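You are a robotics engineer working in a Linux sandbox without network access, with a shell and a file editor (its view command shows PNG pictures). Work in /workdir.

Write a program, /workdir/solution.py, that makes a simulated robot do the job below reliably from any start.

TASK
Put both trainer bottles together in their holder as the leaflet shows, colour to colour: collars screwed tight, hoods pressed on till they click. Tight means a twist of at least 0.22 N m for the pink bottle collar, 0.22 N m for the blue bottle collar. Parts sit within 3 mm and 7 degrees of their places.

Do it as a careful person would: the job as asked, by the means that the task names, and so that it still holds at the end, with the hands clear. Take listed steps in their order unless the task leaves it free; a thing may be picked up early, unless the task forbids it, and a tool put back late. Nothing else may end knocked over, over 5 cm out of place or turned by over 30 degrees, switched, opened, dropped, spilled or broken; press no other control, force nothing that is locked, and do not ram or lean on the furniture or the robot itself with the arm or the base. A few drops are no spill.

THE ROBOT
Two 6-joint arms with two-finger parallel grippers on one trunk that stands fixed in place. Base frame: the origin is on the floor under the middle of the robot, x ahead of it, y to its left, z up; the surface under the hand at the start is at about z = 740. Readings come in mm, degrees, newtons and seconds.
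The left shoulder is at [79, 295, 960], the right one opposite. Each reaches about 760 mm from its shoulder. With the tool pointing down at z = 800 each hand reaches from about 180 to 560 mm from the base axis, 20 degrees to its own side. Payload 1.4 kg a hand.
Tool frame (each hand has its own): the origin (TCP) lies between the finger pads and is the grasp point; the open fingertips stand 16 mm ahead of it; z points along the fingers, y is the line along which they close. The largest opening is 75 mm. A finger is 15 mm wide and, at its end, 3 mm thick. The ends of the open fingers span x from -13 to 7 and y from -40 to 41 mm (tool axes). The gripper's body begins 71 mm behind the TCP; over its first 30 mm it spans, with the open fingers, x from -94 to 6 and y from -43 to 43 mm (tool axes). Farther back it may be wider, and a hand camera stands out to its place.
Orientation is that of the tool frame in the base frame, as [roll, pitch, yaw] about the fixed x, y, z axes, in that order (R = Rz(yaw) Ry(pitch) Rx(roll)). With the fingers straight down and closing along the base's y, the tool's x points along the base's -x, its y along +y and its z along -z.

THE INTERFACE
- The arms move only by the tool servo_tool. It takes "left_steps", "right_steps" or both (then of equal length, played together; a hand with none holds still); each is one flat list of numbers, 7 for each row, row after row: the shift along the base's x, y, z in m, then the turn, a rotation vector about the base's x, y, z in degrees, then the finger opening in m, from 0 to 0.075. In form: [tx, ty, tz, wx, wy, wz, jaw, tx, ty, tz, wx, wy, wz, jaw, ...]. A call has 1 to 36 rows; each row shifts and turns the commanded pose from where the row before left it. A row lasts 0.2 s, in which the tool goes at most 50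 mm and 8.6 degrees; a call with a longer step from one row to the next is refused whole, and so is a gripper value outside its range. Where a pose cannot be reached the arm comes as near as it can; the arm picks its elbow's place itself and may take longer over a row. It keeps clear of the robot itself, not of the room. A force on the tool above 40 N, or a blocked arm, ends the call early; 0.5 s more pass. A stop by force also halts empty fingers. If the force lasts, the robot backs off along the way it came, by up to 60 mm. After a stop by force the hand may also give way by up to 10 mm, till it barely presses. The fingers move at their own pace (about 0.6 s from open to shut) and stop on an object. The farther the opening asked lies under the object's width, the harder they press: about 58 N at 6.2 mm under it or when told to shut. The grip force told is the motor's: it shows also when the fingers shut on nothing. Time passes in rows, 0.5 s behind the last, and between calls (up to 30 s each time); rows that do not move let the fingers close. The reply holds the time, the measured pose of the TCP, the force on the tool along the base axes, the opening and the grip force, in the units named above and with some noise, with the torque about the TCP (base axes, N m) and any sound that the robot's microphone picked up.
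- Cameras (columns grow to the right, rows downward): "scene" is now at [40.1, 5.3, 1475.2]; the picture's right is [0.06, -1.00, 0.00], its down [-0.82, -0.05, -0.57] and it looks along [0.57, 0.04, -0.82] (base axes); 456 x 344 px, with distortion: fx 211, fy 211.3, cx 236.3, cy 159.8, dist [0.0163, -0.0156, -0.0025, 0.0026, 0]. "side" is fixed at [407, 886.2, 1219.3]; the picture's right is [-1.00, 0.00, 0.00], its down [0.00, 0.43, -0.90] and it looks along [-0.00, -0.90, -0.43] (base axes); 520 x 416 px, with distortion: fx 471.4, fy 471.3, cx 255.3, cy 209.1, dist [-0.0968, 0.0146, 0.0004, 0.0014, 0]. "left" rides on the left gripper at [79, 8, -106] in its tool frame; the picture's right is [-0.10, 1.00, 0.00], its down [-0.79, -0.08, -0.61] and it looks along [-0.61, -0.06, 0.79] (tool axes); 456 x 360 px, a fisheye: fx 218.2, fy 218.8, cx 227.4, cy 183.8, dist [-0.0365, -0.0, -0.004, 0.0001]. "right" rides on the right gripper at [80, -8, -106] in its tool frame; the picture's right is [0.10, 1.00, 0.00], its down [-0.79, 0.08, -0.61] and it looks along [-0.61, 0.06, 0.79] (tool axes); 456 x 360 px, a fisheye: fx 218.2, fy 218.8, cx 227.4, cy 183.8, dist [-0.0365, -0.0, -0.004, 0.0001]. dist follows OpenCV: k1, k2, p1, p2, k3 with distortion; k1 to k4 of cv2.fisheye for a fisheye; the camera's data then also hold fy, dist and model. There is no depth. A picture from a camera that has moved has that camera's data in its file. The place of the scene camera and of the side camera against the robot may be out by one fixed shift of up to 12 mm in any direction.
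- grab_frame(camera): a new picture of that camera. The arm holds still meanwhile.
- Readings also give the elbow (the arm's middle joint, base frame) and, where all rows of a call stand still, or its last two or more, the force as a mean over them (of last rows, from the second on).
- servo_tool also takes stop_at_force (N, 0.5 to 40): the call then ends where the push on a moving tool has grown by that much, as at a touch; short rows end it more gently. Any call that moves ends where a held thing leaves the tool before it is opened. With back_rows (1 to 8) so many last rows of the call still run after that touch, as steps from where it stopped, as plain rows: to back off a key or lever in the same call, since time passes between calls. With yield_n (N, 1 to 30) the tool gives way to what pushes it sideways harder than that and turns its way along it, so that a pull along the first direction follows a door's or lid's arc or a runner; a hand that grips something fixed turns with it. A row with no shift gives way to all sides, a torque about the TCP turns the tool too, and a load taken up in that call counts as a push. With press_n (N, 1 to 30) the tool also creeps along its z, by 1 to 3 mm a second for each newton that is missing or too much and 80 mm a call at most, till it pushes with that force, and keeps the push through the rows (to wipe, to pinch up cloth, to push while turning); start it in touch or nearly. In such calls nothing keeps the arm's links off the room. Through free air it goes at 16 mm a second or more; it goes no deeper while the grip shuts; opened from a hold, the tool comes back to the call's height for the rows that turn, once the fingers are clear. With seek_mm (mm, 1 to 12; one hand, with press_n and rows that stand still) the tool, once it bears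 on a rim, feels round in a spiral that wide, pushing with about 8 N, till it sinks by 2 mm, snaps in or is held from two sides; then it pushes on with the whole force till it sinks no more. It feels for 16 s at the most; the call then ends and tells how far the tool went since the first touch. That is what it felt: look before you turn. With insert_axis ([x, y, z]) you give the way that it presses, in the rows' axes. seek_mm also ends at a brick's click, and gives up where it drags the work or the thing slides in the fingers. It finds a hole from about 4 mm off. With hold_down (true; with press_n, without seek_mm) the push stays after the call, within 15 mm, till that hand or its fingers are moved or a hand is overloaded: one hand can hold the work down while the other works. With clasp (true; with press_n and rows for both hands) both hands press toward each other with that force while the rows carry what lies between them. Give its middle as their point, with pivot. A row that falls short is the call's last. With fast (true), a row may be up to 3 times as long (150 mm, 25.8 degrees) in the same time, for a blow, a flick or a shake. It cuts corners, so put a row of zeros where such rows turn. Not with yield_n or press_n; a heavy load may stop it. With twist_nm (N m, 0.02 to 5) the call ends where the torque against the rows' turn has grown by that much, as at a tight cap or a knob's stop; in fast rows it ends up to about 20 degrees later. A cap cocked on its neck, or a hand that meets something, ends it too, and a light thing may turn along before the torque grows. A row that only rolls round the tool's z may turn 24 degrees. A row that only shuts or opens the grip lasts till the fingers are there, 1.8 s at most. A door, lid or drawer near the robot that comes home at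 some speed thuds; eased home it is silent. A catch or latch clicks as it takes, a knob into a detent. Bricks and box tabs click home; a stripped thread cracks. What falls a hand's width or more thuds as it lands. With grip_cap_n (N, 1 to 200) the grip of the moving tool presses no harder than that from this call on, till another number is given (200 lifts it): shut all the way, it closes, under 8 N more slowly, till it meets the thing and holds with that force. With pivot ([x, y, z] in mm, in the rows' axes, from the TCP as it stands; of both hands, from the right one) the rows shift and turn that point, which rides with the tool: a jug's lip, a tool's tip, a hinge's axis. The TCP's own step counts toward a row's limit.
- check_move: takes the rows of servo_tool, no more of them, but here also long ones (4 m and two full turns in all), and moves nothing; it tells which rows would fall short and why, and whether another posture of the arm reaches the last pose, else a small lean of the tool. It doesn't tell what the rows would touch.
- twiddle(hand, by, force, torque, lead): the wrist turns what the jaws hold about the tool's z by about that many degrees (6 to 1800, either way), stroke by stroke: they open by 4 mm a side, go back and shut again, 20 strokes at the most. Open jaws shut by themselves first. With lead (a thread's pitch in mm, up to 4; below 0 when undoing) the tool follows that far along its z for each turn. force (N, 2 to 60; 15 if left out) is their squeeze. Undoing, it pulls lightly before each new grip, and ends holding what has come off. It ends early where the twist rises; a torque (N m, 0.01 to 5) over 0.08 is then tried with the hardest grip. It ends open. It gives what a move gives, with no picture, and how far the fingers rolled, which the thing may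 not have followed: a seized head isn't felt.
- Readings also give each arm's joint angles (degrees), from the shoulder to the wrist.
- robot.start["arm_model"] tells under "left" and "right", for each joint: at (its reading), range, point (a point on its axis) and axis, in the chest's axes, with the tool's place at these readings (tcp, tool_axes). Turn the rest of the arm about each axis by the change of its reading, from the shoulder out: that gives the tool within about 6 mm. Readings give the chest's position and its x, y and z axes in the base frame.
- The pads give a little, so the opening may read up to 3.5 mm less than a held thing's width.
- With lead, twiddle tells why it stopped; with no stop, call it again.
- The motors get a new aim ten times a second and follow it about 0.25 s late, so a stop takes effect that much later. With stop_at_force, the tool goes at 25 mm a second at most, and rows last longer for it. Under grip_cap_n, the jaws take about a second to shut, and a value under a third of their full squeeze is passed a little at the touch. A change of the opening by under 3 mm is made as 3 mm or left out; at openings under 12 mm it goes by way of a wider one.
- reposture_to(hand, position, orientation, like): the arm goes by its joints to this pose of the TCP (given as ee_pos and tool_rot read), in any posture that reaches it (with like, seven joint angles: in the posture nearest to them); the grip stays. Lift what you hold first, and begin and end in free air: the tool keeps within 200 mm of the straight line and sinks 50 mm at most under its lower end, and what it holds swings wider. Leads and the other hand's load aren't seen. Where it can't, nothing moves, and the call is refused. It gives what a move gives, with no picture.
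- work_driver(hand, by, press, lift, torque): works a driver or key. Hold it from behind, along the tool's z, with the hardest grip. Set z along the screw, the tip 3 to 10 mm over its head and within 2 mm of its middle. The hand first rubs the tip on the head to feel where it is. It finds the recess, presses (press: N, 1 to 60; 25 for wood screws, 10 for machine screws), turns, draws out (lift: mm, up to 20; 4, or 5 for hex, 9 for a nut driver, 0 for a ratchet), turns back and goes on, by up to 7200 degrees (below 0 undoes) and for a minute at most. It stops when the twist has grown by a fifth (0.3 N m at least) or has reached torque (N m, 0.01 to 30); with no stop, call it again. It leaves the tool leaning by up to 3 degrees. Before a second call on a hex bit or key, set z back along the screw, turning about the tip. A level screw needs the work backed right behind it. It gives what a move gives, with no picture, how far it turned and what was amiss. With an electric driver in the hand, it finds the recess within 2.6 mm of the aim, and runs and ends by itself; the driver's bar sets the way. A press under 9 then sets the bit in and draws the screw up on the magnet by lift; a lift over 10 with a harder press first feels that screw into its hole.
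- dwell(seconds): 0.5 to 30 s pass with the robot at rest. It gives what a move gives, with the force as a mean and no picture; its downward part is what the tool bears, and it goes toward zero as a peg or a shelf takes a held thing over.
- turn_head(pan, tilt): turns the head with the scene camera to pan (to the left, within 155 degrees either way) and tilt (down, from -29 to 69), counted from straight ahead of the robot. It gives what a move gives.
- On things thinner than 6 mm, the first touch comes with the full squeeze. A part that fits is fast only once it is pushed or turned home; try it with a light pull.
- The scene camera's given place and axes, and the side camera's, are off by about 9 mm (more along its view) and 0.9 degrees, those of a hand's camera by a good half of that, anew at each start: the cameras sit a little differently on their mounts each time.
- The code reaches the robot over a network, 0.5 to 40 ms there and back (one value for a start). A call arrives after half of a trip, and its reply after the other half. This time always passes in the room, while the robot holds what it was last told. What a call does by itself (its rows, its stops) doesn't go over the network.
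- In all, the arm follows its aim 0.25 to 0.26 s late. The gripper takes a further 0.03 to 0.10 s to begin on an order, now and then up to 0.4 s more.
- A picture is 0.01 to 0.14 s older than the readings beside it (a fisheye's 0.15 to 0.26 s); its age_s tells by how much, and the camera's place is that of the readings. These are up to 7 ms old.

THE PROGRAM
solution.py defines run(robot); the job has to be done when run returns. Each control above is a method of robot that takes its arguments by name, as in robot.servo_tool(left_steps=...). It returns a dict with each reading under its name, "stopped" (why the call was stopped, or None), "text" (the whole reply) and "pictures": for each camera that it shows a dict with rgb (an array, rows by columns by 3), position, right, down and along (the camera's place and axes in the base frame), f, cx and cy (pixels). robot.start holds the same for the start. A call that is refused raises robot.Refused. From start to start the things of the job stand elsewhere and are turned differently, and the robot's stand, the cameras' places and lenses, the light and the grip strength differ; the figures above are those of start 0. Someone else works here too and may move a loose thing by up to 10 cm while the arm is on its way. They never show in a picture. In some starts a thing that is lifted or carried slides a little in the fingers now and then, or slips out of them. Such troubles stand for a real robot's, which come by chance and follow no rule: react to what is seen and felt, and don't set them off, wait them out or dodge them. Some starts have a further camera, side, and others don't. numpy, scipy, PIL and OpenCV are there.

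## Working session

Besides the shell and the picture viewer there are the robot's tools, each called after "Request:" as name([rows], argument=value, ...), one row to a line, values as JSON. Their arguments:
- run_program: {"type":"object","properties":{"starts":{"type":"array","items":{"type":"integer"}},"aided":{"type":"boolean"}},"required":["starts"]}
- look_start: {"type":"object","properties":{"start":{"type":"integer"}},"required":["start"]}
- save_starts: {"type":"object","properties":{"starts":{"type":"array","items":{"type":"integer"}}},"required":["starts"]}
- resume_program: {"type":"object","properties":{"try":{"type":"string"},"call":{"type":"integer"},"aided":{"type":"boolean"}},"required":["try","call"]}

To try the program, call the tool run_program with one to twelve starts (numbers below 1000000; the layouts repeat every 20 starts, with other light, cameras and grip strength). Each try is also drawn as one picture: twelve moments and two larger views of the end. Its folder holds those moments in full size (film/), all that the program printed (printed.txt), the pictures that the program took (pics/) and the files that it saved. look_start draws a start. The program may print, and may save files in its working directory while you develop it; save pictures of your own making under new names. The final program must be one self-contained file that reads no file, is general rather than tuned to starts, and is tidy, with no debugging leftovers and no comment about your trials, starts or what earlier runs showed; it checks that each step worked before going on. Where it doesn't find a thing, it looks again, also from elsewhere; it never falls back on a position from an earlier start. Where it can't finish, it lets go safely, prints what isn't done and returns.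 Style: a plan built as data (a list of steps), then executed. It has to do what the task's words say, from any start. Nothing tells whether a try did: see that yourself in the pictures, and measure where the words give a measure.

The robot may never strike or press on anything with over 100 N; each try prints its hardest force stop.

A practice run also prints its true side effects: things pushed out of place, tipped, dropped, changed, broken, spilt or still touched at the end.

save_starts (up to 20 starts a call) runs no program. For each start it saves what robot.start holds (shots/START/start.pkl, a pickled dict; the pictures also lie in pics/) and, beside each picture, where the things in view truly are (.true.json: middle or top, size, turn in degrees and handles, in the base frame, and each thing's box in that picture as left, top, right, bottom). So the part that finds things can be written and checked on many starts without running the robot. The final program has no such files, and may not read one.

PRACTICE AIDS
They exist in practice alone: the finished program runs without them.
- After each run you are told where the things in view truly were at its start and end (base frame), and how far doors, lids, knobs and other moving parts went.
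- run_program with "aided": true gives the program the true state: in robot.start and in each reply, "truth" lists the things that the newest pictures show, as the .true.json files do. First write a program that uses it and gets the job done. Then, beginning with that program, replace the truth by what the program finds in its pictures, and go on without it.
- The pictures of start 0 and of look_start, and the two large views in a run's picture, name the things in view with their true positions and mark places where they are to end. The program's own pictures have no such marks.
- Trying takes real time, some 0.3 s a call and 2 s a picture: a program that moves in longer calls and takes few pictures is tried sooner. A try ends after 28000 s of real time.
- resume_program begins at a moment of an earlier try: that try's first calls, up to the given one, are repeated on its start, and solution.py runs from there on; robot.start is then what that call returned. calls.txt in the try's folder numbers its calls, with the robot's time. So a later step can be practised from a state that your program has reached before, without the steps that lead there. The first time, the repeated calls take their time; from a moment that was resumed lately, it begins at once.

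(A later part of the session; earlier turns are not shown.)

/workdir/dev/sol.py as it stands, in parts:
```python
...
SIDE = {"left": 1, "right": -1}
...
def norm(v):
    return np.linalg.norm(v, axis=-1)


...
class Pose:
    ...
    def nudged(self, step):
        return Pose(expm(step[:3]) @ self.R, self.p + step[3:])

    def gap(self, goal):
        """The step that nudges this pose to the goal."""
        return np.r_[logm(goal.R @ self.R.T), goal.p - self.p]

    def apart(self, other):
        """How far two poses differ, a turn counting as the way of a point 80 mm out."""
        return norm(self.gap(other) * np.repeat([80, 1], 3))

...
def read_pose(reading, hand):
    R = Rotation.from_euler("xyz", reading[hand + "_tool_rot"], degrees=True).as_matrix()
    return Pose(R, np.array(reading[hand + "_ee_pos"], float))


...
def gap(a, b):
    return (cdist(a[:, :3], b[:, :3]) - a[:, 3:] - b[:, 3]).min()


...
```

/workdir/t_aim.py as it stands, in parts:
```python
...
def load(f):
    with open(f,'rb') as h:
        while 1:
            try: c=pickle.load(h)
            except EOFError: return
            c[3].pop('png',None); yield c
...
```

```bash
cd /workdir; cat src/c_shapes.py
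```

```text
# ---------------------------------------------------------------- the parts and their outlines

HIDDEN, WHITE, PAINTED, BORDER = -1, 0, 1, 2
MODEL_ERROR = np.r_[np.radians([1., 1., 1.]), .2, .2, .2]
HUE = dict(pink=[.7, -.7, 0], blue=[-.7, 0, .7], green=[-.55, .8, -.25], yellow=[.55, .25, -.8])


class Shape:
    """A turned part: its section as corners (r, z, paint of the next side), and its handles if it has any."""
    CELLS = 4
    HANDLE_RADIUS = 4.9
    step = .9

    def __init__(self, section, handle=None):
        self.corners = np.array([c[:2] for c in section], float)
        self.paint = np.array([c[2] if len(c) > 2 else PAINTED for c in section])
        self.sides = np.roll(self.corners, -1, 0) - self.corners
        self.normals = unit(self.sides[:, ::-1] * [1, -1])
        self.handle = None if handle is None else np.array(handle, float)
        extent = self.corners if handle is None else np.r_[self.corners, self.handle + [5, -5]]
        self.low, self.top, self.width = extent[:, 1].min(), extent[:, 1].max(), extent[:, 0].max()
        self.radius = self.corners[:, 0].max()
        self.middle = UP * (self.low + self.top) / 2
        self.bound = np.hypot(self.width, (self.top - self.low) / 2) + 1
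        painted = self.corners[(self.paint == PAINTED) | (np.roll(self.paint, 1) == PAINTED)]
        self.mark = UP * np.average(painted[:, 1], weights=painted[:, 0])
        self.grid = np.zeros([int(size * self.CELLS) for size in (self.top - self.low + 4, self.width + 2)], np.uint8)
        cv2.fillPoly(self.grid, [self.cell(self.corners)], 2 if (self.paint == WHITE).any() else 1)
        if handle is not None:
            line = cv2.polylines(np.ones_like(self.grid), [self.cell(self.handle)], False, 0)
            self.to_handle = cv2.distanceTransform(line, cv2.DIST_L2, 5) / self.CELLS

    def cell(self, rz_points):
        return np.round((rz_points - [0, self.low - 2]) * self.CELLS).astype(np.int32)

    def solid(self, X):
        """0 outside the part, 1 inside a painted part, 2 inside a white one."""
        row = np.clip(((X[..., 2] - self.low + 2) * self.CELLS + .5).astype(int), 0, len(self.grid) - 1)

        def column(r):
            return np.minimum((r * self.CELLS + .5).astype(int), self.grid.shape[1] - 1)

        inside = self.grid[row, column(np.hypot(X[..., 0], X[..., 1]))]
        if self.handle is None:
            return inside
        return inside | (np.hypot(self.to_handle[row, column(abs(X[..., 0]))], X[..., 1]) < self.HANDLE_RADIUS)

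    def outline(self, eye, step):
        """Edge points as seen from the eye, the normals away from their paint, and their kinds."""
        points, normals, kinds = [], [], []
        away, facing = np.hypot(eye[0], eye[1]) + 1e-9, np.arctan2(eye[1], eye[0])

        def round_axis(r, z, angle):
            return np.c_[r * np.cos(angle + facing), r * np.sin(angle + facing), z + 0 * angle]

        def spread(start, side, spacing):
            count = max(1, int(norm(side) / spacing + .5))
            return start + side * ((np.arange(count) + .5) / count)[:, None]

        def add(X, N, kind):
            points.append(X)
            normals.append(N)
            kinds.extend([kind] * len(X))

        for i, (r, z) in enumerate(self.corners):
            n0, n1, paint0, paint1 = self.normals[i - 1], self.normals[i], self.paint[i - 1], self.paint[i]
            if r > 1 and HIDDEN not in (paint0, paint1):
                angle = np.linspace(0, 2 * np.pi, int(2 * np.pi * r / step) + 3, endpoint=False)
                front0, front1 = (n[0] * (away * np.cos(angle) - r) + n[1] * (eye[2] - z) for n in (n0, n1))
                if paint0 != paint1:
                    keep, kind = (front0 > 0) & (front1 > 0), BORDER
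                    out = self.sides[i] if paint0 else -self.sides[i - 1]
                else:
                    keep, kind, out = (front0 * front1 < 0) & (n0[0] * n1[1] > n0[1] * n1[0]), paint0, n0 + n1
                X = round_axis(r, z, angle[keep])
                N = np.cross(np.cross(UP, X), X - eye)
                add(X, N * np.sign((N * round_axis(*out, angle[keep])).sum(1, keepdims=True)), kind)
            if abs(n1[0]) > .05 and paint1 != HIDDEN and max(r, r + self.sides[i, 0]) > 1:
                c = (r - n1[1] * (eye[2] - z) / n1[0]) / away
                for angle in (np.arccos(c), -np.arccos(c)) if abs(c) < 1 else ():
                    along = spread(self.corners[i], self.sides[i], step)
                    angles = np.full(len(along), angle)
                    add(round_axis(*along.T, angles), round_axis(*n1, angles), paint1)
        for a, b in zip(self.handle, self.handle[1:]) if self.handle is not None else ():
            along = spread(a, b - a, 1.5 * step)
            for flip in (1, -1):
                X = np.c_[flip * along[:, 0], 0 * along[:, 0], along[:, 1]]
                N = unit(np.cross([flip * (b - a)[0], 0, (b - a)[1]], X - eye))
                add(np.r_[X + N * self.HANDLE_RADIUS, X - N * self.HANDLE_RADIUS], np.r_[N, -N], PAINTED)
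        return np.concatenate(points), unit(np.concatenate(normals)), np.array(kinds)


SHAPES = dict(
    well=Shape([(28.1, 8), (32.6, 6.6), (32, 27.6), (28.2, 27.6)]),
    bottle=Shape([(0, 0, WHITE), (25, 0, WHITE), (26.5, 2, WHITE), (26.8, 66.4), (26.8, 78.6, WHITE),
                  (25.8, 88.2, WHITE), (20.2, 94, WHITE), (20.2, 112, WHITE), (17.5, 112, WHITE),
                  (17.5, 90, HIDDEN), (0, 90, HIDDEN)]),
    ring=Shape([(20.5, 0), (26.1, -.3), (26.1, 6.1), (20.3, 6.1)],
               handle=[(29, 2), (41.5, 1), (46, -3), (52, -16), (50, -37), (41, -54)]),
    straw=Shape([(0, 0, HIDDEN), (3.7, 0, HIDDEN), (3.7, 44, HIDDEN), (3.7, 46), (3.7, 80.6), (16.3, 80.6),
                 (16.3, 85.6), (20.2, 85.6), (20.2, 87.7), (7.3, 87.7), (7.3, 98), (0, 98, HIDDEN)]),
    teat=Shape([(0, 0), (20, 0), (20, 2.7), (16.5, 2.7), (16.5, 10), (14.5, 17), (9.8, 22), (5.6, 28),
                (5.6, 39), (0, 39)]),
    collar=Shape([(21.3, 0), (25.5, 0), (25.9, 18.7), (23.2, 18.7), (23.3, 24.8), (16.3, 24.8), (16.3, 20),
                  (21.3, 20)]),
    hood=Shape([(0, 0), (25.8, 0), (25.3, 18), (23.8, 28), (21.8, 35), (16, 40.5), (8, 43), (0, 44)]),
)
SOFT = dict(teat=11.2)
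DISC = Shape([(0, -3), (20, -3), (20, .5), (0, .5)])


class Squeezed:
    """A soft shape, narrowed to a share of its width along a direction."""

    def __init__(self, shape, direction, share):
        self.shape, self.squeeze = shape, np.eye(3) - (1 - share) * np.outer(direction, direction)
        self.relax = np.linalg.inv(self.squeeze)

    def __getattr__(self, name):
        return getattr(self.shape, name)

    def solid(self, X):
        return self.shape.solid(X @ self.relax)

    def outline(self, eye, step):
        X, N, kind = self.shape.outline(eye @ self.relax, step)
        return X @ self.squeeze, unit(N @ self.relax), kind


class Gripper:
    """A gripper as something that hides edges."""
    middle, bound, step = np.array([-25., 0., -35.]), 110., 1.5

    def __init__(self, jaw):
        self.jaw = jaw

    def solid(self, X):
        x, y, z = X[..., 0], abs(X[..., 1]) - self.jaw / 2, X[..., 2]
        finger = (z < FINGER_TIP + 1.5) & (y > 0) & (y < np.interp(z, *FINGER_THICKNESS) + 1.5)
        palm = (z < -56) & (abs(X[..., 1]) < 70)
        return 3 * ((finger | palm) & (x < FINGER_FRONT + 1.5) & (x > np.interp(z, *FINGER_BACK) - 1.5))


class Part:
    """A part of the job. Its place is in the base frame, or in the tool frame of the arm that holds it."""

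    def __init__(self, kind, colour, place=None):
        self.kind, self.colour, self.place = kind, colour, place
        self.paint = dict(straw="green", teat="yellow").get(kind, colour)
        self.arm = None
        self.fitted = False

    def __str__(self):
        return f"{self.colour} {self.kind}"

    @property
    def shape(self):
        if self.arm and self.kind in SOFT:
            return Squeezed(SHAPES[self.kind], self.place.R[1], np.clip((self.arm.jaw + .6) / SOFT[self.kind], .5, 1))
        return SHAPES[self.kind]

    @property
    def pose(self):
        return self.arm.tool() @ self.place if self.arm else self.place


def tint(pixels, paint):
    """How strongly pixels have a paint's colour: under 0.5 not, over 1 surely. Shade and glare both dull it."""
    r, g, b = pixels[..., 0], pixels[..., 1], pixels[..., 2]
    vivid = np.interp(r + g + b, [0, 280, 450, 765], [.2, 1, 1, .45]).astype(np.float32)
    if paint == "pink":
        return np.minimum((r - g - .8 * np.maximum(g - b, 0)) / vivid / 38, 2 - (g - b) / vivid / 12)
    if paint == "blue":
        return (b - r) / vivid / 33
    if paint == "green":
        return (g - np.maximum(r, b)) / vivid / 28
    return np.min([(np.minimum(r, g) - b) / vivid / 36, (r - g) / vivid / 8 + .5, (r - 40) / 35], 0)


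def first_hit(shape, pose, eye, rays):
    """How far the rays run till they meet the shape, and what they meet there."""
    start, rays = pose.local(eye), rays @ pose.R
    closest = rays @ (shape.middle - start)
    near = norm(start + rays * closest[:, None] - shape.middle) < shape.bound
    distance, what = np.full(len(rays), np.inf), np.zeros(len(rays), int)
    if near.any():
        t = (closest[near, None] + np.arange(-shape.bound, shape.bound, shape.step)).astype(np.float32)
        met = shape.solid(start.astype(np.float32) + rays[near, None].astype(np.float32) * t[..., None]) * (t > 0)
        first = np.arange(len(t)), (met > 0).argmax(1)
        what[near], distance[near] = met[first], np.where(met[first] > 0, t[first], np.inf)
    return distance, what


def enough(outline):
    return (outline[2] != WHITE).sum() >= 15


class View:
    """A shot with its camera's pose and the things that stand in its way, as (shape, pose, paint)."""

    def __init__(self, shot, camera, blockers):
        self.image, self.lens = shot.rgb * shot.arm.white_balance, shot.arm.lens
        self.camera, self.blockers, self.tints = camera, blockers, {}

    def project(self, X):
        return self.lens.project(self.camera.local(X))

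    def painted(self, paint):
        if paint not in self.tints:
            self.tints[paint] = np.clip(2 * tint(self.image, paint) - .7, 0, 1) * self.lens.lit
        return self.tints[paint]

    def on_level(self, pixel, height):
        """Where a pixel's ray comes down to a height."""
        ray = self.camera.R @ self.lens.rays(pixel)
        return self.camera.p + ray * (height - self.camera.p[2]) / min(ray[2], -.05)

    def visible(self, part, pose, blockers):
        """The points of the part's outline that show, in its own frame, with their normals and kinds."""
        eye = self.camera.p
        distance = norm(pose.apply(part.shape.middle) - eye)
        X, N, kind = part.shape.outline(pose.local(eye), max(1.5, distance / 110))
        beside = pose.apply(X + N * max(.8, distance / 200))
        shows = sample(self.lens.lit.view(np.uint8), self.project(beside)[None], cv2.INTER_NEAREST)[0] > 0
        for shape, place, paint in [(part.shape, pose, part.paint)] + blockers:
            k = np.nonzero(shows)[0]
            reach, what = first_hit(shape, place, eye, unit(beside[k] - eye))
            slack = 8 * (kind[k] == BORDER) * (place is pose)
            merges = (what == 1) & (paint == part.paint) & (kind[k] == PAINTED) | (what == 2) & (kind[k] == WHITE)
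            shows[k[merges | (reach < norm(beside[k] - eye) - slack)]] = False
        return X[shows], N[shows], kind[shows]

    def trace(self, pose, outline):
        """The outline's pixels, their normals, and how the pixels move along these with a shift of the points."""
        X, N = pose.apply(outline[0]), outline[1] @ pose.R.T
        U = self.project(X)
        G = np.stack([self.project(X + .1 * e) - U for e in np.eye(3)], -1) * 10
        n = unit(np.einsum("nij,nj->ni", G, np.cross(N, X - self.camera.p))[:, ::-1] * [1, -1])
        n *= np.sign(np.einsum("ni,nij,nj->n", n, G, N))[:, None]
        return U, n, np.einsum("ni,nij->nj", n, G)

    def edges(self, paint, U, n, kind, reach):
        """Pixels from the outline to the picture's edges along the normals, and how sure each one is."""
        t = np.arange(-reach - 3, reach + 3.01, .5)
        line, aside = U[:, None] + n[:, None] * t[:, None], n[:, None, ::-1] * [.7, -.7]
        I = np.maximum(sum(sample(self.image, line + s * aside, cv2.INTER_CUBIC) for s in (1, -1)) / 2, 0)
        light = 100 * (I / 150) ** 1.5
        change = (light[:, 7:-5] - light[:, 5:-7] + .5 * (light[:, 8:-4] - light[:, 4:-8])) / 2
        white, c = (kind == WHITE)[:, None], tint(I, paint)
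        strength = np.where(white, norm(change), .35 * norm(change) + 2 * np.maximum(-change @ HUE[paint], 0))
        inner, outer = np.max([c[:, 4:-8], c[:, 2:-10], c[:, :-12]], 0), np.minimum(c[:, 9:-3], c[:, 11:-1])
        sure = np.clip(2.5 * (inner - outer) - .5, 0, 1) * np.clip(3 * inner - 1, 0, 1) * np.clip(2 - 2 * outer, 0, 1)
        sure = np.where(white, .3 * (I[:, 3:-9].min(2) > .8 * I[:, 3:-9].max(2)) * (inner < .5), sure)
        sure[:, 1:-1] *= (strength[:, 1:-1] >= strength[:, 2:]) & (strength[:, 1:-1] >= strength[:, :-2])
        k, fraction = peaks(np.sqrt(strength) * sure / (1 + (t[6:-6] / reach / 1.3) ** 2), strength)
        best = np.arange(len(k)), k
        return t[6:-6][k] + .5 * fraction, sure[best] * np.clip((strength[best] - 3) / 12, 0, 1)

    def measure(self, part, pose, outline, reach):
        """The share of the outline that the picture bears out, and normal equations for the part's turn and shift.

        They allow for an outline that is drawn a little too wide, and for the error of the part's model.
        """
        X, _, kind = outline
        U, n, G = self.trace(pose, outline)
        off, sure = self.edges(part.paint, U, n, kind, reach)
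        support = np.mean((np.minimum(1.5 * sure, 1) * (abs(off) < .6 * reach))[kind != WHITE])
        w = sure / (off ** 2 + (.3 * reach) ** 2) / 2 * np.clip((support - .25) / .2, 0, 1)
        J = np.c_[np.cross(X @ pose.R.T, G), G, kind != WHITE]
        H, g = (J.T * w) @ J, J.T @ (w * off)
        widening = H[:6, 6] / (H[6, 6] + 1 / .3 ** 2)
        H, g = H[:6, :6] - np.outer(widening, H[6, :6]), g[:6] - widening * g[6]
        keep = np.eye(6) - H @ np.linalg.inv(H + np.diag(MODEL_ERROR ** -2.))
        return support, keep @ H, keep @ g

    def match(self, part, pose, radius):
        """Slides the part on its level to where its paint fits the picture best, within so many pixels."""
        outline = self.visible(part, pose, [])
        if not enough(outline):
            return 0., pose
        U, n, _ = (v[outline[2] != WHITE] for v in self.trace(pose, outline))
        grid = np.arange(-radius, radius + .1, max(1., radius / 14))
        moves = np.stack(np.meshgrid(grid, grid), -1).reshape(-1, 1, 2)
        inner, outer = (sample(self.painted(part.paint), U + moves + d * n) for d in (-1.3, 2.2))
        scores = (inner * (1 - outer)).mean(1)
        mark = pose.apply(part.shape.mark)
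        found = self.on_level(self.project(mark) + moves[scores.argmax(), 0], mark[2])
        return scores.max(), pose.moved((found - mark) * [1, 1, 0])

    def patches(self, paint, known):
        """Middles and radii (pixels) of the patches of a paint that none of the known parts accounts for."""
        mask = (self.painted(paint) > .6).astype(np.uint8)
        for part in known:
            if part.paint == paint:
                X, N, kind = part.shape.outline(part.pose.local(self.camera.p), 5.)
                pixels = self.project(part.pose.apply((X + 3 * N)[kind != WHITE])).astype(np.int32)
                if len(pixels):
                    cv2.fillConvexPoly(mask, cv2.convexHull(pixels), 0)
        _, _, boxes, middles = cv2.connectedComponentsWithStats(mask)
        return [(middle, max(box[2:4]) / 2) for box, middle in zip(boxes[1:], middles[1:]) if box[4] > 40]
```

```bash
cd /workdir; cat t_aim2.py; echo ------; cat t_aim3.py; ls /tmp/calls_023* | head -3; cat /tmp/t1.py; cat t_hp.py
```

```text
import sys,pickle,glob; sys.path.insert(0,'/workdir/dev')
from sol import *
np.set_printoptions(precision=2, suppress=True, linewidth=200)
for f in sorted(glob.glob('/tmp/calls_023*')):
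    st,C=pickle.load(open(f,'rb')); aim={h:read_pose(st,h) for h in SIDE}; ok={h:True for h in SIDE}; D={h:[] for h in SIDE}
    for n,name,kw,e in C:
        if name!='servo_tool': continue
        for h in SIDE:
            if h+'_steps' in kw:
                if e['stopped'] or 'out of reach' in e['text']: ok[h]=False
                for r in np.reshape(kw[h+'_steps'],(-1,7)): aim[h]=aim[h].nudged(np.r_[np.radians(r[3:6]),r[:3]*1000])
                if ok[h]:
                    here=read_pose(e,h); q=inverse(h,here); qc=inverse(h,aim[h])
                    if q is None or qc is None: continue
                    t,p,a=forward(h,q); F=np.array(e[h+'_contact_force']); T=np.array(e[h+'_wrist_torque'])
                    tau=np.cross(a,t.p-p)@F/1000+a@T
                    D[h].append(np.r_[np.degrees(qc-q),tau,here.gap(aim[h])[3:],forward(h,q-COMPLIANCE*tau)[0].gap(aim[h])[3:]])
    for h in SIDE:
        X=np.array(D[h]); print(f[-7:-4],h[0],len(X),'lag sd',X[:,12:15].std(0),'mean',X[:,12:15].mean(0),'res sd',X[:,15:].std(0),'mean',X[:,15:].mean(0),'corr',np.array([np.corrcoef(X[:,j],X[:,6+j])[0,1] for j in range(6)]))
------
"""The true command just after a stop, worked back from the next reading in free air."""
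import sys,pickle,glob,collections; sys.path.insert(0,'/workdir/dev')
from sol import *
np.set_printoptions(precision=1, suppress=True, linewidth=200)
kinds=collections.Counter()
for f in sorted(glob.glob('/tmp/calls_023*')):
    st,C=pickle.load(open(f,'rb')); C=[c for c in C if c[1]=='servo_tool']; prev=st
    for i,(n,name,kw,e) in enumerate(C):
        if e['stopped']:
            kinds[e['stopped'].split(':',1)[1][:200]]+=1
            h='left' if 'left hand' in e['stopped'] else 'right'; here=read_pose(e,h); steps=[]; out=None
            for n2,_,kw2,e2 in C[i+1:i+8]:
                if h+'_steps' not in kw2: continue
                if e2['stopped'] or 'out of reach' in e2['text']: break
                steps+=list(np.reshape(kw2[h+'_steps'],(-1,7)))
                if sum(s[2] for s in steps)>.012:
                    p=read_pose(e2,h)
                    for r in steps[::-1]: p=p.nudged(-np.r_[np.radians(r[3:6]),r[:3]*1000])
                    out=here.gap(p); break
            if 'held thing' in e['stopped']: continue
            print(f[-7:-4],n,h[0],e['stopped'].split(':',1)[1][5:12],'tilt %.0f'%(180-here.lean),'F',np.array(e[h+'_contact_force']),'true lag',*(() if out is None else (out[3:],np.degrees(out[:3]))))
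for k,v in kinds.items(): print(v,k)
/tmp/calls_023_start100.pkl
/tmp/calls_023_start101.pkl
/tmp/calls_023_start102.pkl
import sys,pickle,glob; sys.path.insert(0,'/workdir/dev')
from sol import *
np.set_printoptions(precision=1, suppress=True, linewidth=200)
st,C=pickle.load(open('/tmp/calls_%s.pkl'%sys.argv[1],'rb')); rg=[tuple(map(int,a.split('-'))) for a in sys.argv[2:]]
for n,name,kw,e in C:
    if name=='servo_tool' and any(a<=n<=b for a,b in rg):
      for h in SIDE:
       if h+'_steps' in kw:
        S=np.reshape(kw[h+'_steps'],(-1,7)); R=S.sum(0)
        print(n,h[0],len(S),R[:3]*1000,R[3:6],'jaw',S[-1,6]*1000,{k:v for k,v in kw.items() if 'steps' not in k},e[h+'_ee_pos'],e[h+'_tool_rot'],e[h+'_contact_force'],e[h+'_gripper_width'],e[h+'_grip_force'],e.get('heard') or '',(e['stopped'] or '')[:60])
"""Hood presses: force and the tool's true motion, call by call."""
import sys,pickle,glob; sys.path.insert(0,'/workdir/dev')
from sol import *
np.set_printoptions(precision=1, suppress=True, linewidth=200)
for f in sorted(glob.glob('/tmp/calls_%s*'%sys.argv[1])):
    st,C=pickle.load(open(f,'rb')); C=[c for c in C if c[1]=='servo_tool']
    for i,(n,name,kw,e) in enumerate(C):
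        if kw.get('grip_cap_n')==36:
            h='left' if 'left_steps' in kw else 'right'; p0=read_pose(e,h); out=[]
            for n2,_,kw2,e2 in C[i+1:i+17]:
                out.append('%.0f%s'%(e2[h+'_contact_force'][2],'*' if 'snap' in str(e2.get('heard')) else ''))
                if kw2.get(h+'_steps',[1]*7)[6]>0: break
            print(f[-7:-4],n,h[0],'tilt %.0f'%(180-p0.lean),p0.p.round(),' '.join(out))
```

```bash
cd /workdir; python3 t_aim3.py | grep -v "true lag$" | head -70; python3 /tmp/t1.py 023_start106 271-330 | cut -c1-260
```

```text
100 228 l force o tilt 18 F [-1.4  1.  -0.9] true lag [-1.1  0.4 -0.5] [0.2 0.1 0.1]
100 262 r force o tilt 29 F [ 1.1  2.  -0.6] true lag [-1.  -1.  -0.1] [ 0.  -0.   0.1]
100 523 r force o tilt 39 F [-5.2 -1.4 -0.4] true lag [ 1.5 -0.8 -0.4] [ 0.4 -0.3  0.1]
101 132 r force o tilt 31 F [ 0.1 -0.5  0.6] true lag [ 0.3 -1.3 -3.2] [-0.2  0.1 -0.1]
101 232 l force o tilt 8 F [-1.7  0.9 -1. ] true lag [-0.4 -0.5 -1.3] [ 0.1  0.1 -0.1]
101 263 r force o tilt 34 F [-4.2 -1.4 -1.1] true lag [-3.4 -0.6 -2.3] [-0.1  0.4  0.1]
101 521 l force o tilt 29 F [ 2.2 -1.3  1.5] true lag [-0.  -0.9 -3.5] [-0.3  0.1 -0.2]
102 40 l force o tilt 40 F [-4.   3.6 -0.5] true lag [ 1.8 -0.2 -1.4] [0.1 0.1 0. ]
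102 107 l force o tilt 40 F [ 0.8 -0.1 -0.1] true lag [-0.8  0.5 -3.1] [ 0.1  0.1 -0.1]
102 168 l force o tilt 49 F [ 2.  -1.1  0.3] true lag [-0.5  0.  -2.1] [ 0.   0.1 -0.1]
102 261 r force o tilt 42 F [4.1 2.6 0.1] true lag [ 0.  -1.4  1.3] [-0.   0.2  0.2]
102 295 r force o tilt 44 F [-0.3 -1.5  2.1] true lag [ 0.4 -0.4 -2.6] [-0.2 -0.3  0.2]
103 253 r force o tilt 36 F [ 0.9 -0.3  1.7] true lag [-0.9  0.8 -3.1] [-0.   0.3  0.2]
103 515 r force o tilt 34 F [-2.8 -2.  -1.1] true lag [1.6 0.7 1.6] [-0.7  0.7 -0.3]
104 249 r force o tilt 23 F [2.9 3.  0.5] true lag [ 0.6 -0.8 -3.4] [-0.1  0.1 -0.2]
104 484 r force o tilt 12 F [-0.4 -0.3  1. ] true lag [-0.3  1.3 -2.7] [-0.3  0.  -0. ]
106 234 l force o tilt 28 F [0.3 0.  2. ] true lag [-0.9  1.  -3.3] [0.2 0.6 0. ]
106 264 r force o tilt 19 F [ 0.4 -0.7 -0.5] true lag [-0.8  0.1 -2.7] [-0.1  0.1  0.1]
106 298 l force o tilt 28 F [-3.3  1.7 -0.1] true lag [-2.6  1.5 -1.8] [ 0.2  1.  -0. ]
106 371 l force o tilt 79 F [ 1.  -0.7 -1.3] true lag [-0.8 -0.2 -0.6] [-0.4  0.8  0.3]
106 493 l force o tilt 82 F [ 1.7  3.6 15.2] true lag [-1.4 -1.  -1. ] [-0.4  0.2  0. ]
107 227 l force o tilt 8 F [ 0.  -1.1 -0.4] true lag [ 0.2 -0.4  0.1] [-0.3 -0.2 -0.1]
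107 257 r force o tilt 11 F [-1.4 -1.1 -1.2] true lag [-0.8 -0.4  1. ] [ 0.2  0.  -0.1]
107 713 r force o tilt 12 F [0.3 0.  2.5] true lag [ 0.8  0.9 -2.4] [0.1 0.2 0.2]
108 103 l force o tilt 35 F [-0.6  1.  -0.9] true lag [ 0.5 -0.6 -1.3] [-0.3 -0.1 -0. ]
108 278 r force o tilt 7 F [3.1 2.3 0.9] true lag [-0.6  0.   1.5] [ 0.3 -0.3 -0.1]
109 129 r force o tilt 61 F [-2.9 -2.2 -0.4] true lag [0.4 0.1 0.4] [ 0.2 -0.4  0.2]
109 316 l force o tilt 36 F [-1.3  0.8  3.5] true lag [-1.5  0.8 -3.6] [0.4 0.6 0. ]
110 238 l force o tilt 16 F [-0.8  0.7 -1.4] true lag [ 0.5 -0.8 -1. ] [ 0.2 -0.1 -0.1]
110 271 r force o tilt 10 F [2.3 1.6 0.4] true lag [ 0.2 -0.6 -0.2] [0.2 0.1 0.2]
114 258 r force o tilt 21 F [-1.1 -1.1 -1.1] true lag [-0.1  1.3  1.6] [ 0.3 -0.3  0.1]
105  the force on the tool changed by as much as was asked; the commanded pose now lies on the row's line, as far along as the tool got
13  the held thing left the tool; the commanded pose is now the measured one
1  the force on the tool passed its limit at 42 N (the readings are from after the stop); the commanded pose is now the measured one
272 l 13 [ 84.1 121.9 -96.8] [ 2.2  4.4 -6.1] jaw 68.5 {} [373.8, 253.4, 811.6] [-176.0, 28.3, 130.2] [-2.4, -0.7, -0.4] 68.6 0.1  
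274 l 3 [ -3.2   0.4 -24.2] [ 0.1  0.2 -0.6] jaw 68.5 {} [370.0, 252.3, 788.0] [-175.8, 28.1, 130.0] [0.2, 0.1, 1.8] 68.6 0.1  
276 l 4 [ -1.4   0.4 -28.2] [ 0.1  0.  -0.5] jaw 68.5 {'stop_at_force': 10} [368.8, 253.0, 760.2] [-176.0, 28.0, 129.2] [0.6, 0.4, 2.3] 68.6 0.1  
278 l 3 [0. 0. 0.] [0. 0. 0.] jaw 0.0 {'grip_cap_n': 20} [369.7, 252.3, 759.9] [-175.8, 28.2, 129.0] [0.2, -0.9, 0.1] 51.1 16.6  
279 l 5 [ 0.2  1.  54.7] [0.3 0.1 0.5] jaw 0.0 {} [368.7, 252.2, 813.6] [-176.2, 28.0, 129.2] [-1.1, -0.2, -0.6] 51.1 16.6  
281 r 12 [ 40.8 -88.2 -28. ] [ 11.8 -11.9   0.2] jaw 75.0 {} [402.4, -49.1, 910.9] [174.9, 34.1, -139.0] [2.7, 1.3, 0.3] 74.9 0.2  
283 l 15 [ 133.  -190.6  120.3] [ 6.1 -3.5 45. ] jaw 0.0 {} [499.2, 62.4, 935.6] [178.9, 27.4, 171.9] [-3.7, 1.3, -0.1] 51.1 16.7  
286 l 3 [ -2.4   1.9 -14.8] [-0.5  0.2  0.1] jaw 0.0 {} [498.7, 64.9, 919.9] [179.1, 27.3, 172.3] [1.8, -1.2, 0.4] 51.1 16.3  
289 l 4 [ -2.    0.7 -28.5] [-0.4  0.   0.1] jaw 0.0 {} [496.5, 66.1, 891.6] [179.7, 27.4, 172.8] [-3.4, 1.6, -0.2] 51.1 16.3  
292 l 2 [-0.  -0.3 -8.5] [0.1 0.1 0.1] jaw 0.0 {} [496.6, 65.8, 884.0] [179.8, 27.5, 172.9] [1.1, -1.2, 0.5] 51.1 16.7  
295 l 5 [-0.6 -0.1 -9.1] [0.2 0.3 0.1] jaw 0.0 {'stop_at_force': 6} [496.5, 64.9, 877.4] [179.7, 27.4, 172.7] [-0.7, 1.1, 3.7] 51.1 16.7  
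296 l 5 [-0.5  0.7 -8.7] [0.1 0.1 0.2] jaw 0.0 {'stop_at_force': 6} [499.2, 65.0, 875.0] [179.6, 28.0, 172.9] [-1.4, 0.2, 3.7] 51.1 16.4  stopped in row 5 (left hand): the force on the tool changed 
297 l 5 [-0.9  0.6 -9. ] [ 0.1  0.7 -0. ] jaw 0.0 {'stop_at_force': 6} [499.3, 64.9, 871.6] [179.8, 27.6, 172.9] [-3.1, 2.1, -0.6] 51.1 16.8  stopped in row 5 (left hand): the force on the tool changed 
298 l 5 [-0.   0.6 -8.9] [0.2 0.2 0.1] jaw 0.0 {'stop_at_force': 6} [499.7, 64.4, 871.3] [179.9, 27.8, 172.9] [-3.3, 1.7, -0.1] 51.1 17.1  stopped in row 4 (left hand): the force on the tool changed 
301 l 3 [ 0.3  0.8 11.8] [-0.3 -2.4  0.1] jaw 0.0 {} [498.0, 65.7, 881.5] [179.8, 29.7, 173.0] [-0.6, 1.4, -1.7] 51.1 16.4  
304 l 3 [-0.7 -1.6  1.3] [-0.9 -2.7  0.1] jaw 0.0 {} [496.7, 65.1, 882.6] [-179.6, 32.0, 173.3] [2.0, -1.6, 0.1] 51.1 16.6  
307 l 2 [-0.3 -1.1 -0.2] [-0.1 -1.6  0.1] jaw 0.0 {} [496.5, 64.2, 882.1] [-179.8, 33.8, 173.4] [2.4, -1.9, 0.6] 51.1 16.4  
310 l 5 [-0.5 -0.4 -9.5] [-0.1 -1.1  0.1] jaw 0.0 {'stop_at_force': 6} [496.9, 63.2, 875.4] [-179.2, 35.1, 173.7] [0.3, -0.4, 1.7] 51.1 16.9  
311 l 5 [-0.   0.6 -8.8] [0.5 0.1 0.1] jaw 0.0 {'stop_at_force': 6} [500.5, 63.1, 873.9] [179.5, 36.3, 173.5] [-0.3, 0.4, -0.5] 51.1 16.8  stopped in row 5 (left hand): the force on the tool changed 
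312 l 5 [-0.1  0.6 -8.9] [-0.3  1.2 -0.4] jaw 0.0 {'stop_at_force': 6} [502.7, 64.2, 873.9] [179.5, 36.0, 173.4] [-0.9, 1.0, 1.4] 51.1 17.1  stopped in row 5 (left hand): the force on the tool changed 
315 l 3 [2.1 1.6 6.8] [-1.5 -3.5  0.3] jaw 0.0 {} [502.1, 65.8, 877.3] [-178.9, 38.8, 174.5] [3.1, -1.4, -1.0] 51.1 16.8  
318 l 2 [-0.4  0.3  2.4] [-0.2 -1.3  0.1] jaw 0.0 {} [501.0, 66.0, 879.6] [-178.4, 39.8, 174.8] [1.4, -1.2, -0.3] 51.1 16.5  
321 l 2 [-0.4 -0.6 -0.2] [ 0.3 -1.3  0.1] jaw 0.0 {} [501.4, 64.8, 879.4] [-179.4, 41.1, 174.5] [2.1, -1.5, -0.6] 51.1 16.8  
324 l 5 [ 0.6 -0.7 -9.8] [-0.4 -0.4  0.2] jaw 0.0 {'stop_at_force': 6} [503.4, 64.2, 873.7] [-178.7, 42.1, 175.0] [-0.8, 0.6, 2.8] 51.1 17.1  
325 l 5 [-0. -0. -9.] [0.2 0.4 0.1] jaw 0.0 {'stop_at_force': 6} [510.1, 62.5, 873.8] [-178.5, 44.2, 175.6] [-0.2, -0.1, -0.5] 51.1 16.9  stopped in row 5 (left hand): the force on the tool changed 
326 l 5 [-0.   1.4 -8.6] [ 0.5  1.2 -0.3] jaw 0.0 {'stop_at_force': 6} [513.1, 61.6, 873.5] [-178.7, 44.3, 175.4] [2.0, -1.4, 1.0] 51.1 16.1  stopped in row 5 (left hand): the force on the tool changed 
329 l 2 [-0.6  3.2  5.5] [0.4 3.2 0.4] jaw 0.0 {} [509.9, 65.8, 879.1] [-179.5, 40.9, 175.2] [-4.2, 2.4, -0.3] 51.1 16.2  
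```

```bash
cd /workdir; awk '/===== fit pink collar/{f=1} f{print; n++} n>62{exit}' runs/023_start106/out.txt | cut -c1-230; for d in runs/023_*; do echo $d; grep -A3 "sunk to" $d/out.txt | grep "held collar" | sed -E 's/.*lean/lean/' | tr '\n' ';'; echo; done
```

```text
===== fit pink collar call 271 t=301.5 cpu=54
  look 273 l pwe10 pbo9 pri9 pco8 pho10 bwe10 bri9 
  look 275 l pwe10 pbo9 pri9 pco9 pho9 bwe10 bri8 
  look 277 l pwe9 pri8 pco9 pho10 
   fingers left 0 20 n278 z 766.7 lag [-5.9  1.4  2. ] [ 0.4  0.4 -0.8] F [0.2, -0.9, 0.1] T [0.03, 0.01, 0.01] w 51.1 g 16.6
  look 280 l pwe9 pbo9 pri9 pco9 pho10 bwe10 bri9  | held collar 0.91 in [ 9.7 -0.1 20.5] lean 0.2 off [-122.7  194.   -46. ]
  look 282 r pwe9 pbo9 pri10 pst0 pte10 pco9 bwe10 bbo8 bri9 bst0 bte10  | held collar 0.87 in [ 9.5 -0.1 20.8] lean 0.1 off [-122.3  194.3  -45.9]
  look 284 l pwe8 pbo7 pri9 pst0 pte8 pco8  | held collar 0.83 in [ 9.8  0.  20.4] lean 0.5 off [ 2.7 -1.9 77.5]
  look 285 l pwe8 pbo7 pri9 pst0 pte8 pco8  | held collar 0.80 in [ 9.9  0.  20.2] lean 0.6 off [ 2.6 -1.9 77.6]
  look 287 l pwe9 pbo7 pri9 pst0 pte7 pco9  | held collar 0.87 in [10.   0.  20.2] lean 0.5 off [ 1.7 -0.4 61.5]
  look 288 r pwe10 pbo9 pri9 pst0 pte9 pco8 bwe10 bbo8 bri9 bst0 bte9  | held collar 0.82 in [ 9.7 -0.  20.6] lean 0.5 off [ 2.4 -0.6 61.1]
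  look 290 l pwe8 pbo7 pri9 pst0 pte8 pco9  | held collar 0.89 in [ 9.7 -0.  20.6] lean 0.2 off [ 0.4  0.3 33.3]
  look 291 r pwe10 pbo9 pri10 pst0 pte8 pco9 bwe9 bbo8 bri9 bst0 bte9  | held collar 0.92 in [ 9.6 -0.  20.7] lean 0.2 off [ 0.6  0.3 33.2]
  look 293 l pwe7 pbo7 pri10 pst0 pte6 pco9 bri10  | held collar 0.88 in [ 9.6 -0.  20.7] lean 0.3 off [ 1.2  0.  25.9]
  look 294 r pwe9 pbo10 pri9 pst0 pte7 pco8 bwe10 bbo8 bri9 bst0 bte9  | held collar 0.85 in [ 9.6 -0.  20.7] lean 0.4 off [ 1.2  0.  25.8]
   STOP 296 stopped in row 5 (left hand): the force on the tool changed by as much as was asked; the commanded pose now lies on the row's line, as far along as the tool got
   TEXT 296 ["stopped in row 5 (left hand): the force on the tool changed by as much as was asked; the commanded pose now lies on the row's line, as far along as the tool got"]
   STOP 297 stopped in row 5 (left hand): the force on the tool changed by as much as was asked; the commanded pose now lies on the row's line, as far along as the tool got
   TEXT 297 ["stopped in row 5 (left hand): the force on the tool changed by as much as was asked; the commanded pose now lies on the row's line, as far along as the tool got"]
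   STOP 298 stopped in row 4 (left hand): the force on the tool changed by as much as was asked; the commanded pose now lies on the row's line, as far along as the tool got
   TEXT 298 ["stopped in row 4 (left hand): the force on the tool changed by as much as was asked; the commanded pose now lies on the row's line, as far along as the tool got"]
   sunk to 870.8 n298 z 880.0 lag [-8.6  2.4  0.2] [ 0.1  1.9 -0.5] F [-3.3, 1.7, -0.1] T [-0.01, -0.01, 0.03] w 51.1 g 17.1
  look 299 l pwe9 pbo8 pri10 pte3 pco5 bri10  | held collar 0.46 in [10.8 -0.2 20.8] lean 1.9 off [ 3.4 -1.1 12.4]
  look 300 r pwe9 pbo10 pri9 pco5 bwe9 bbo8 bri9 bst0 bte9  | held collar 0.49 in [10.8 -0.2 20.5] lean 2.2 off [ 3.4 -1.  12.5]
  look 302 l pwe9 pbo8 pri9 pst0 pte7 pco5 bri10  | held collar 0.50 in [11.1 -0.1 20.3] lean 2.7 off [ 2.1  1.8 22.7]
  look 303 r pwe9 pbo10 pri9 pte7 pco6 bwe9 bbo8 bri9 bst0 bte9  | held collar 0.60 in [11.  -0.1 20.4] lean 2.6 off [ 2.3  1.7 22.7]
  look 305 l pwe9 pbo8 pri10 pst0 pte7 pco6  | held collar 0.64 in [11.3 -0.1 20.2] lean 1.3 off [ 1.5  1.1 24.3]
  look 306 r pwe9 pbo10 pri9 pst0 pte8 pco4 bwe9 bbo8 bri9 bst0 bte9  | held collar 0.44 in [11.2 -0.1 20.2] lean 1.4 off [ 1.6  1.1 24.5]
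  look 308 l pwe9 pbo8 pri10 pst0 pte7 pco7  | held collar 0.69 in [11.3 -0.1 20.1] lean 0.4 off [ 1.9  0.4 24.3]
  look 309 r pwe10 pbo10 pri9 pte8 pco8 bwe9 bbo8 bri9 bst0 bte9  | held collar 0.77 in [11.3 -0.1 20.1] lean 0.9 off [ 1.9  0.3 24.5]
   STOP 311 stopped in row 5 (left hand): the force on the tool changed by as much as was asked; the commanded pose now lies on the row's line, as far along as the tool got
   TEXT 311 ["stopped in row 5 (left hand): the force on the tool changed by as much as was asked; the commanded pose now lies on the row's line, as far along as the tool got"]
   STOP 312 stopped in row 5 (left hand): the force on the tool changed by as much as was asked; the commanded pose now lies on the row's line, as far along as the tool got
   TEXT 312 ["stopped in row 5 (left hand): the force on the tool changed by as much as was asked; the commanded pose now lies on the row's line, as far along as the tool got"]
   sunk to 871.0 n312 z 883.7 lag [-12.7   0.3   1. ] [-0.6  2.3 -0.9] F [-0.9, 1.0, 1.4] T [0.01, 0.0, 0.0] w 51.1 g 17.1
  look 313 l pwe9 pbo8 pri9 pte2 pco8  | held collar 0.80 in [11.3  0.  19.7] lean 3.5 off [ 6.2 -1.4 16.7]
  look 314 r pwe10 pbo9 pri9 pte0 pco7 bwe10 bbo8 bri9 bst0 bte9  | held collar 0.73 in [11.6  0.1 19.2] lean 3.5 off [ 5.5 -1.2 17. ]
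  look 316 l pwe10 pbo8 pri9 pst0 pte6 pco8  | held collar 0.79 in [11.8  0.1 19. ] lean 0.9 off [ 5.9 -0.3 21.4]
  look 317 r pwe9 pbo9 pri9 pte5 pco7 bwe10 bbo8 bri9 bst0 bte10  | held collar 0.72 in [11.8  0.1 18.9] lean 1.2 off [ 5.8 -0.2 21.5]
  look 319 l pwe9 pbo8 pri9 pst0 pte7 pco7  | held collar 0.65 in [11.9  0.1 18.8] lean 0.9 off [ 5.3  0.5 24.1]
  look 320 r pwe9 pbo9 pri9 pte7 pco9 bwe9 bbo8 bri9 bst0 bte9  | held collar 0.86 in [11.9  0.1 18.7] lean 1.2 off [ 5.2  0.5 24.3]
  look 322 l pwe8 pbo8 pri9 pst0 pte6 pco7  | held collar 0.72 in [11.9  0.1 18.6] lean 0.4 off [ 6.4  0.7 24.2]
  look 323 r pwe9 pbo10 pri9 pte6 pco9 bwe9 bbo8 bri9 bst0 bte10  | held collar 0.90 in [11.9  0.1 18.5] lean 0.5 off [ 6.3  0.7 24.4]
   STOP 325 stopped in row 5 (left hand): the force on the tool changed by as much as was asked; the commanded pose now lies on the row's line, as far along as the tool got
   TEXT 325 ["stopped in row 5 (left hand): the force on the tool changed by as much as was asked; the commanded pose now lies on the row's line, as far along as the tool got"]
   STOP 326 stopped in row 5 (left hand): the force on the tool changed by as much as was asked; the commanded pose now lies on the row's line, as far along as the tool got
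   TEXT 326 ["stopped in row 5 (left hand): the force on the tool changed by as much as was asked; the commanded pose now lies on the row's line, as far along as the tool got"]
   sunk to 869.8 n326 z 884.8 lag [-21.2   3.5   0.6] [ 0.   3.8 -1.3] F [2.0, -1.4, 1.0] T [-0.02, -0.01, 0.01] w 51.1 g 16.1
  look 327 l pwe9 pbo1 pri2 pst0 pte0 pco8  | held collar 0.78 in [10.9 -0.1 17.8] lean 5.1 off [18.5 -3.6 20.6]
  look 328 r pwe9 pbo2 pri2 pte0 pco8 bwe10 bbo8 bri9 bst0 bte10  | held collar 0.83 in [10.9 -0.1 17.8] lean 4.8 off [18.6 -3.6 20.6]
  look 330 l pwe9 pbo1 pri2 pst0 pte1 pco8  | held collar 0.77 in [10.8 -0.2 17.7] lean 1.5 off [14.5  0.1 25.4]
  look 331 r pwe10 pbo4 pri7 pst0 pte0 pco7 bwe10 bbo8 bri9 bst0 bte9  | held collar 0.67 in [10.8 -0.2 17.7] lean 1.5 off [13.3 -0.  25.4]
  look 333 l pwe9 pbo1 pri2 pst0 pte1 pco8  | held collar 0.77 in [10.8 -0.2 17.7] lean 1.2 off [14.6  0.2 25.7]
  look 334 r pwe9 pbo3 pri6 pst0 pte0 pco7 bwe10 bbo8 bri9 bst0 bte9  | held collar 0.66 in [10.8 -0.2 17.6] lean 1.1 off [14.1 -0.  25.6]
  look 336 l pwe10 pbo1 pri4 pst0 pte2 pco7  | held collar 0.67 in [10.8 -0.2 17.6] lean 1.0 off [13.  -0.4 24. ]
  look 337 r pwe9 pbo5 pri7 pte0 pco8 bwe10 bbo8 bri9 bst0 bte9  | held collar 0.84 in [10.8 -0.2 17.5] lean 1.0 off [12.8 -0.4 23.9]
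   STOP 339 stopped in row 5 (left hand): the force on the tool changed by as much as was asked; the commanded pose now lies on the row's line, as far along as the tool got
   TEXT 339 ["stopped in row 5 (left hand): the force on the tool changed by as much as was asked; the commanded pose now lies on the row's line, as far along as the tool got"]
   STOP 340 stopped in row 5 (left hand): the force on the tool changed by as much as was asked; the commanded pose now lies on the row's line, as far along as the tool got
   TEXT 340 ["stopped in row 5 (left hand): the force on the tool changed by as much as was asked; the commanded pose now lies on the row's line, as far along as the tool got"]
   sunk to 868.6 n340 z 884.0 lag [-28.1   6.5  -3.1] [ 0.5  5.9 -0.9] F [-3.0, 2.3, -0.5] T [-0.02, -0.06, -0.03] w 50.7 g 16.8
  look 341 l pwe10 pbo0 pri2 pst0 pte1 pco6  | held collar 0.59 in [ 9.4 -0.5 17.2] lean 7.6 off [25.1 -4.6 21.1]
  look 342 r pwe9 pbo1 pri1 pte0 pco5 bwe9 bbo8 bri9 bst0 bte10  | held collar 0.50 in [ 9.3 -0.5 17.3] lean 7.3 off [25.2 -4.6 21.1]
runs/023_start100
lean 0.3 off [-0.  -0.1  7.1];lean 0.3 off [-0.1 -0.1  7.2];lean 0.4 off [-0.4  0.6  8.2];lean 0.2 off [ 0.3 -0.4  7.8];
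runs/023_start101
lean 0.1 off [0.5 0.4 6.8];lean 0.1 off [0.6 0.4 6.8];lean 0.2 off [ 1.  -0.2  6.8];lean 0.3 off [ 0.7 -0.3  6.9];
runs/023_start102
lean 0.2 off [-0.   0.2  7.7];lean 2.7 off [ 0.7 -1.5  6.7];lean 0.7 off [-0.4  0.1  7.5];lean 0.7 off [-0.5  0.1  7.5];
runs/023_start103
lean 1.0 off [-1.4  0.2  7.5];lean 0.7 off [-1.2  0.2  7.3];lean 0.5 off [-0.1  0.7  7.5];lean 0.3 off [0.1 0.6 7.3];
runs/023_start104
lean 0.1 off [-1.  -0.1  7.6];lean 0.2 off [-0.4 -0.4  7.3];lean 0.7 off [0.1 0.  7.8];lean 0.4 off [0.  0.  7.8];
runs/023_start105
lean 0.2 off [0.  0.1 7.5];lean 0.5 off [ 0.4 -0.5  7.5];lean 0.7 off [0.1 0.3 8.2];lean 0.6 off [-0.  -0.6  7.9];
runs/023_start106
lean 1.9 off [ 3.4 -1.1 12.4];lean 2.2 off [ 3.4 -1.  12.5];lean 2.7 off [ 2.1  1.8 22.7];lean 3.5 off [ 6.2 -1.4 16.7];lean 3.5 off [ 5.5 -1.2 17. ];lean 0.9 off [ 5.9 -0.3 21.4];lean 5.1 off [18.5 -3.6 20.6];lean 4.8 off [18.6 -3.6 20.6];lean 1.5 off [14.5  0.1 25.4];lean 7.6 off [25.1 -4.6 21.1];lean 7.3 off [25.2 -4.6 21.1];lean 5.6 off [25.  -1.3 26.9];lean 4.8 off [30.7 -2.6 19.7];lean 4.6 off [30.8 -1.9 20.2];lean 3.2 off [27.9 -1.1 22.2];lean 3.4 off [30.3  0.3 26.7];lean 3.2 off [30.3  0.6 27.1];
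runs/023_start107
lean 0.2 off [-0.   0.6  6.1];lean 0.6 off [-0.3  0.6  6.6];lean 0.4 off [-0.4  0.   6.6];lean 0.4 off [-0.1 -0.3  6.5];
runs/023_start108
lean 0.6 off [1.1 1.5 5.9];lean 0.9 off [ 0.7 -0.4  6.6];lean 0.1 off [ 0.2 -0.5  7.2];lean 0.3 off [0.  0.2 7.5];
runs/023_start109
lean 0.6 off [0.2 0.1 7.4];lean 0.8 off [0.2 0.2 7.4];lean 0.3 off [0.1 0.2 6.8];lean 0.3 off [0.  0.2 6.8];
runs/023_start110
lean 0.1 off [-1.   0.4  7.9];lean 0.2 off [-0.5  0.2  7.5];lean 0.5 off [-0.6 -0.2  8.2];lean 0.2 off [-0.2 -0.6  8.2];
runs/023_start114
lean 0.1 off [-0.8 -0.   7.5];lean 0.1 off [-0.7 -0.1  7.5];lean 0.6 off [ 0.3 -0.3  7.2];lean 0.7 off [ 0.7 -0.3  6.9];
```

```bash
cd /workdir; cat > t_aim4.py <<'E'
"""Believed lag at the end of long free moves, when the aim is taken from the reading after each stop."""
import sys,pickle,glob; sys.path.insert(0,'/workdir/dev')
from sol import *
np.set_printoptions(precision=1, suppress=True, linewidth=200)
A={True:[],False:[]}
for f in sorted(glob.glob('/tmp/calls_%s*'%sys.argv[1])):
    st,C=pickle.load(open(f,'rb')); aim={h:read_pose(st,h) for h in SIDE}; ok={h:True for h in SIDE}; D=[]
    for n,name,kw,e in C:
        if name!='servo_tool': continue
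        for h in SIDE:
            if h+'_steps' in kw:
                S=np.reshape(kw[h+'_steps'],(-1,7))
                for r in S: aim[h]=aim[h].nudged(np.r_[np.radians(r[3:6]),r[:3]*1000])
                here=read_pose(e,h)
                if e['stopped'] or 'out of reach' in e['text']: ok[h]=False; aim[h]=here; continue
                if norm(S[:,:3].sum(0))>.08 and norm(S[-1,:6])==0:
                    g=here.gap(aim[h]); A[ok[h]].append(np.r_[g[3:],np.degrees(g[:3]),norm(g[3:]),np.degrees(norm(g[:3])),here.apart(aim[h])])
for k,X in A.items():
    X=np.array(X); print('before any stop' if k else 'after stops',len(X),'mean',X.mean(0),'sd',X.std(0),'\n   p95',np.percentile(abs(X),95,axis=0),'max',abs(X).max(0))
E
python3 t_aim4.py 023
```

```text
before any stop 413 mean [ 0.1  0.2  0.3  0.1 -0.1  0.   2.3  0.6  2.5] sd [2.5 2.1 3.3 0.6 0.7 0.4 4.  0.8 4.2] 
   p95 [2.8 2.6 3.1 0.6 0.7 0.6 4.3 1.  4.5] max [41.9 32.3 58.7 10.1 13.   1.9 79.1 16.6 82.4]
after stops 515 mean [-0.3  0.5 -0.1  0.1 -0.  -0.1  4.7  1.1  5. ] sd [ 5.6  5.5  7.5  1.5  1.7  0.6  9.8  2.1 10.2] 
   p95 [5.  4.6 4.7 1.3 1.5 1.2 7.1 2.  7.5] max [49.3 44.6 63.6 11.6 14.5  3.5 88.2 18.3 91.8]
```

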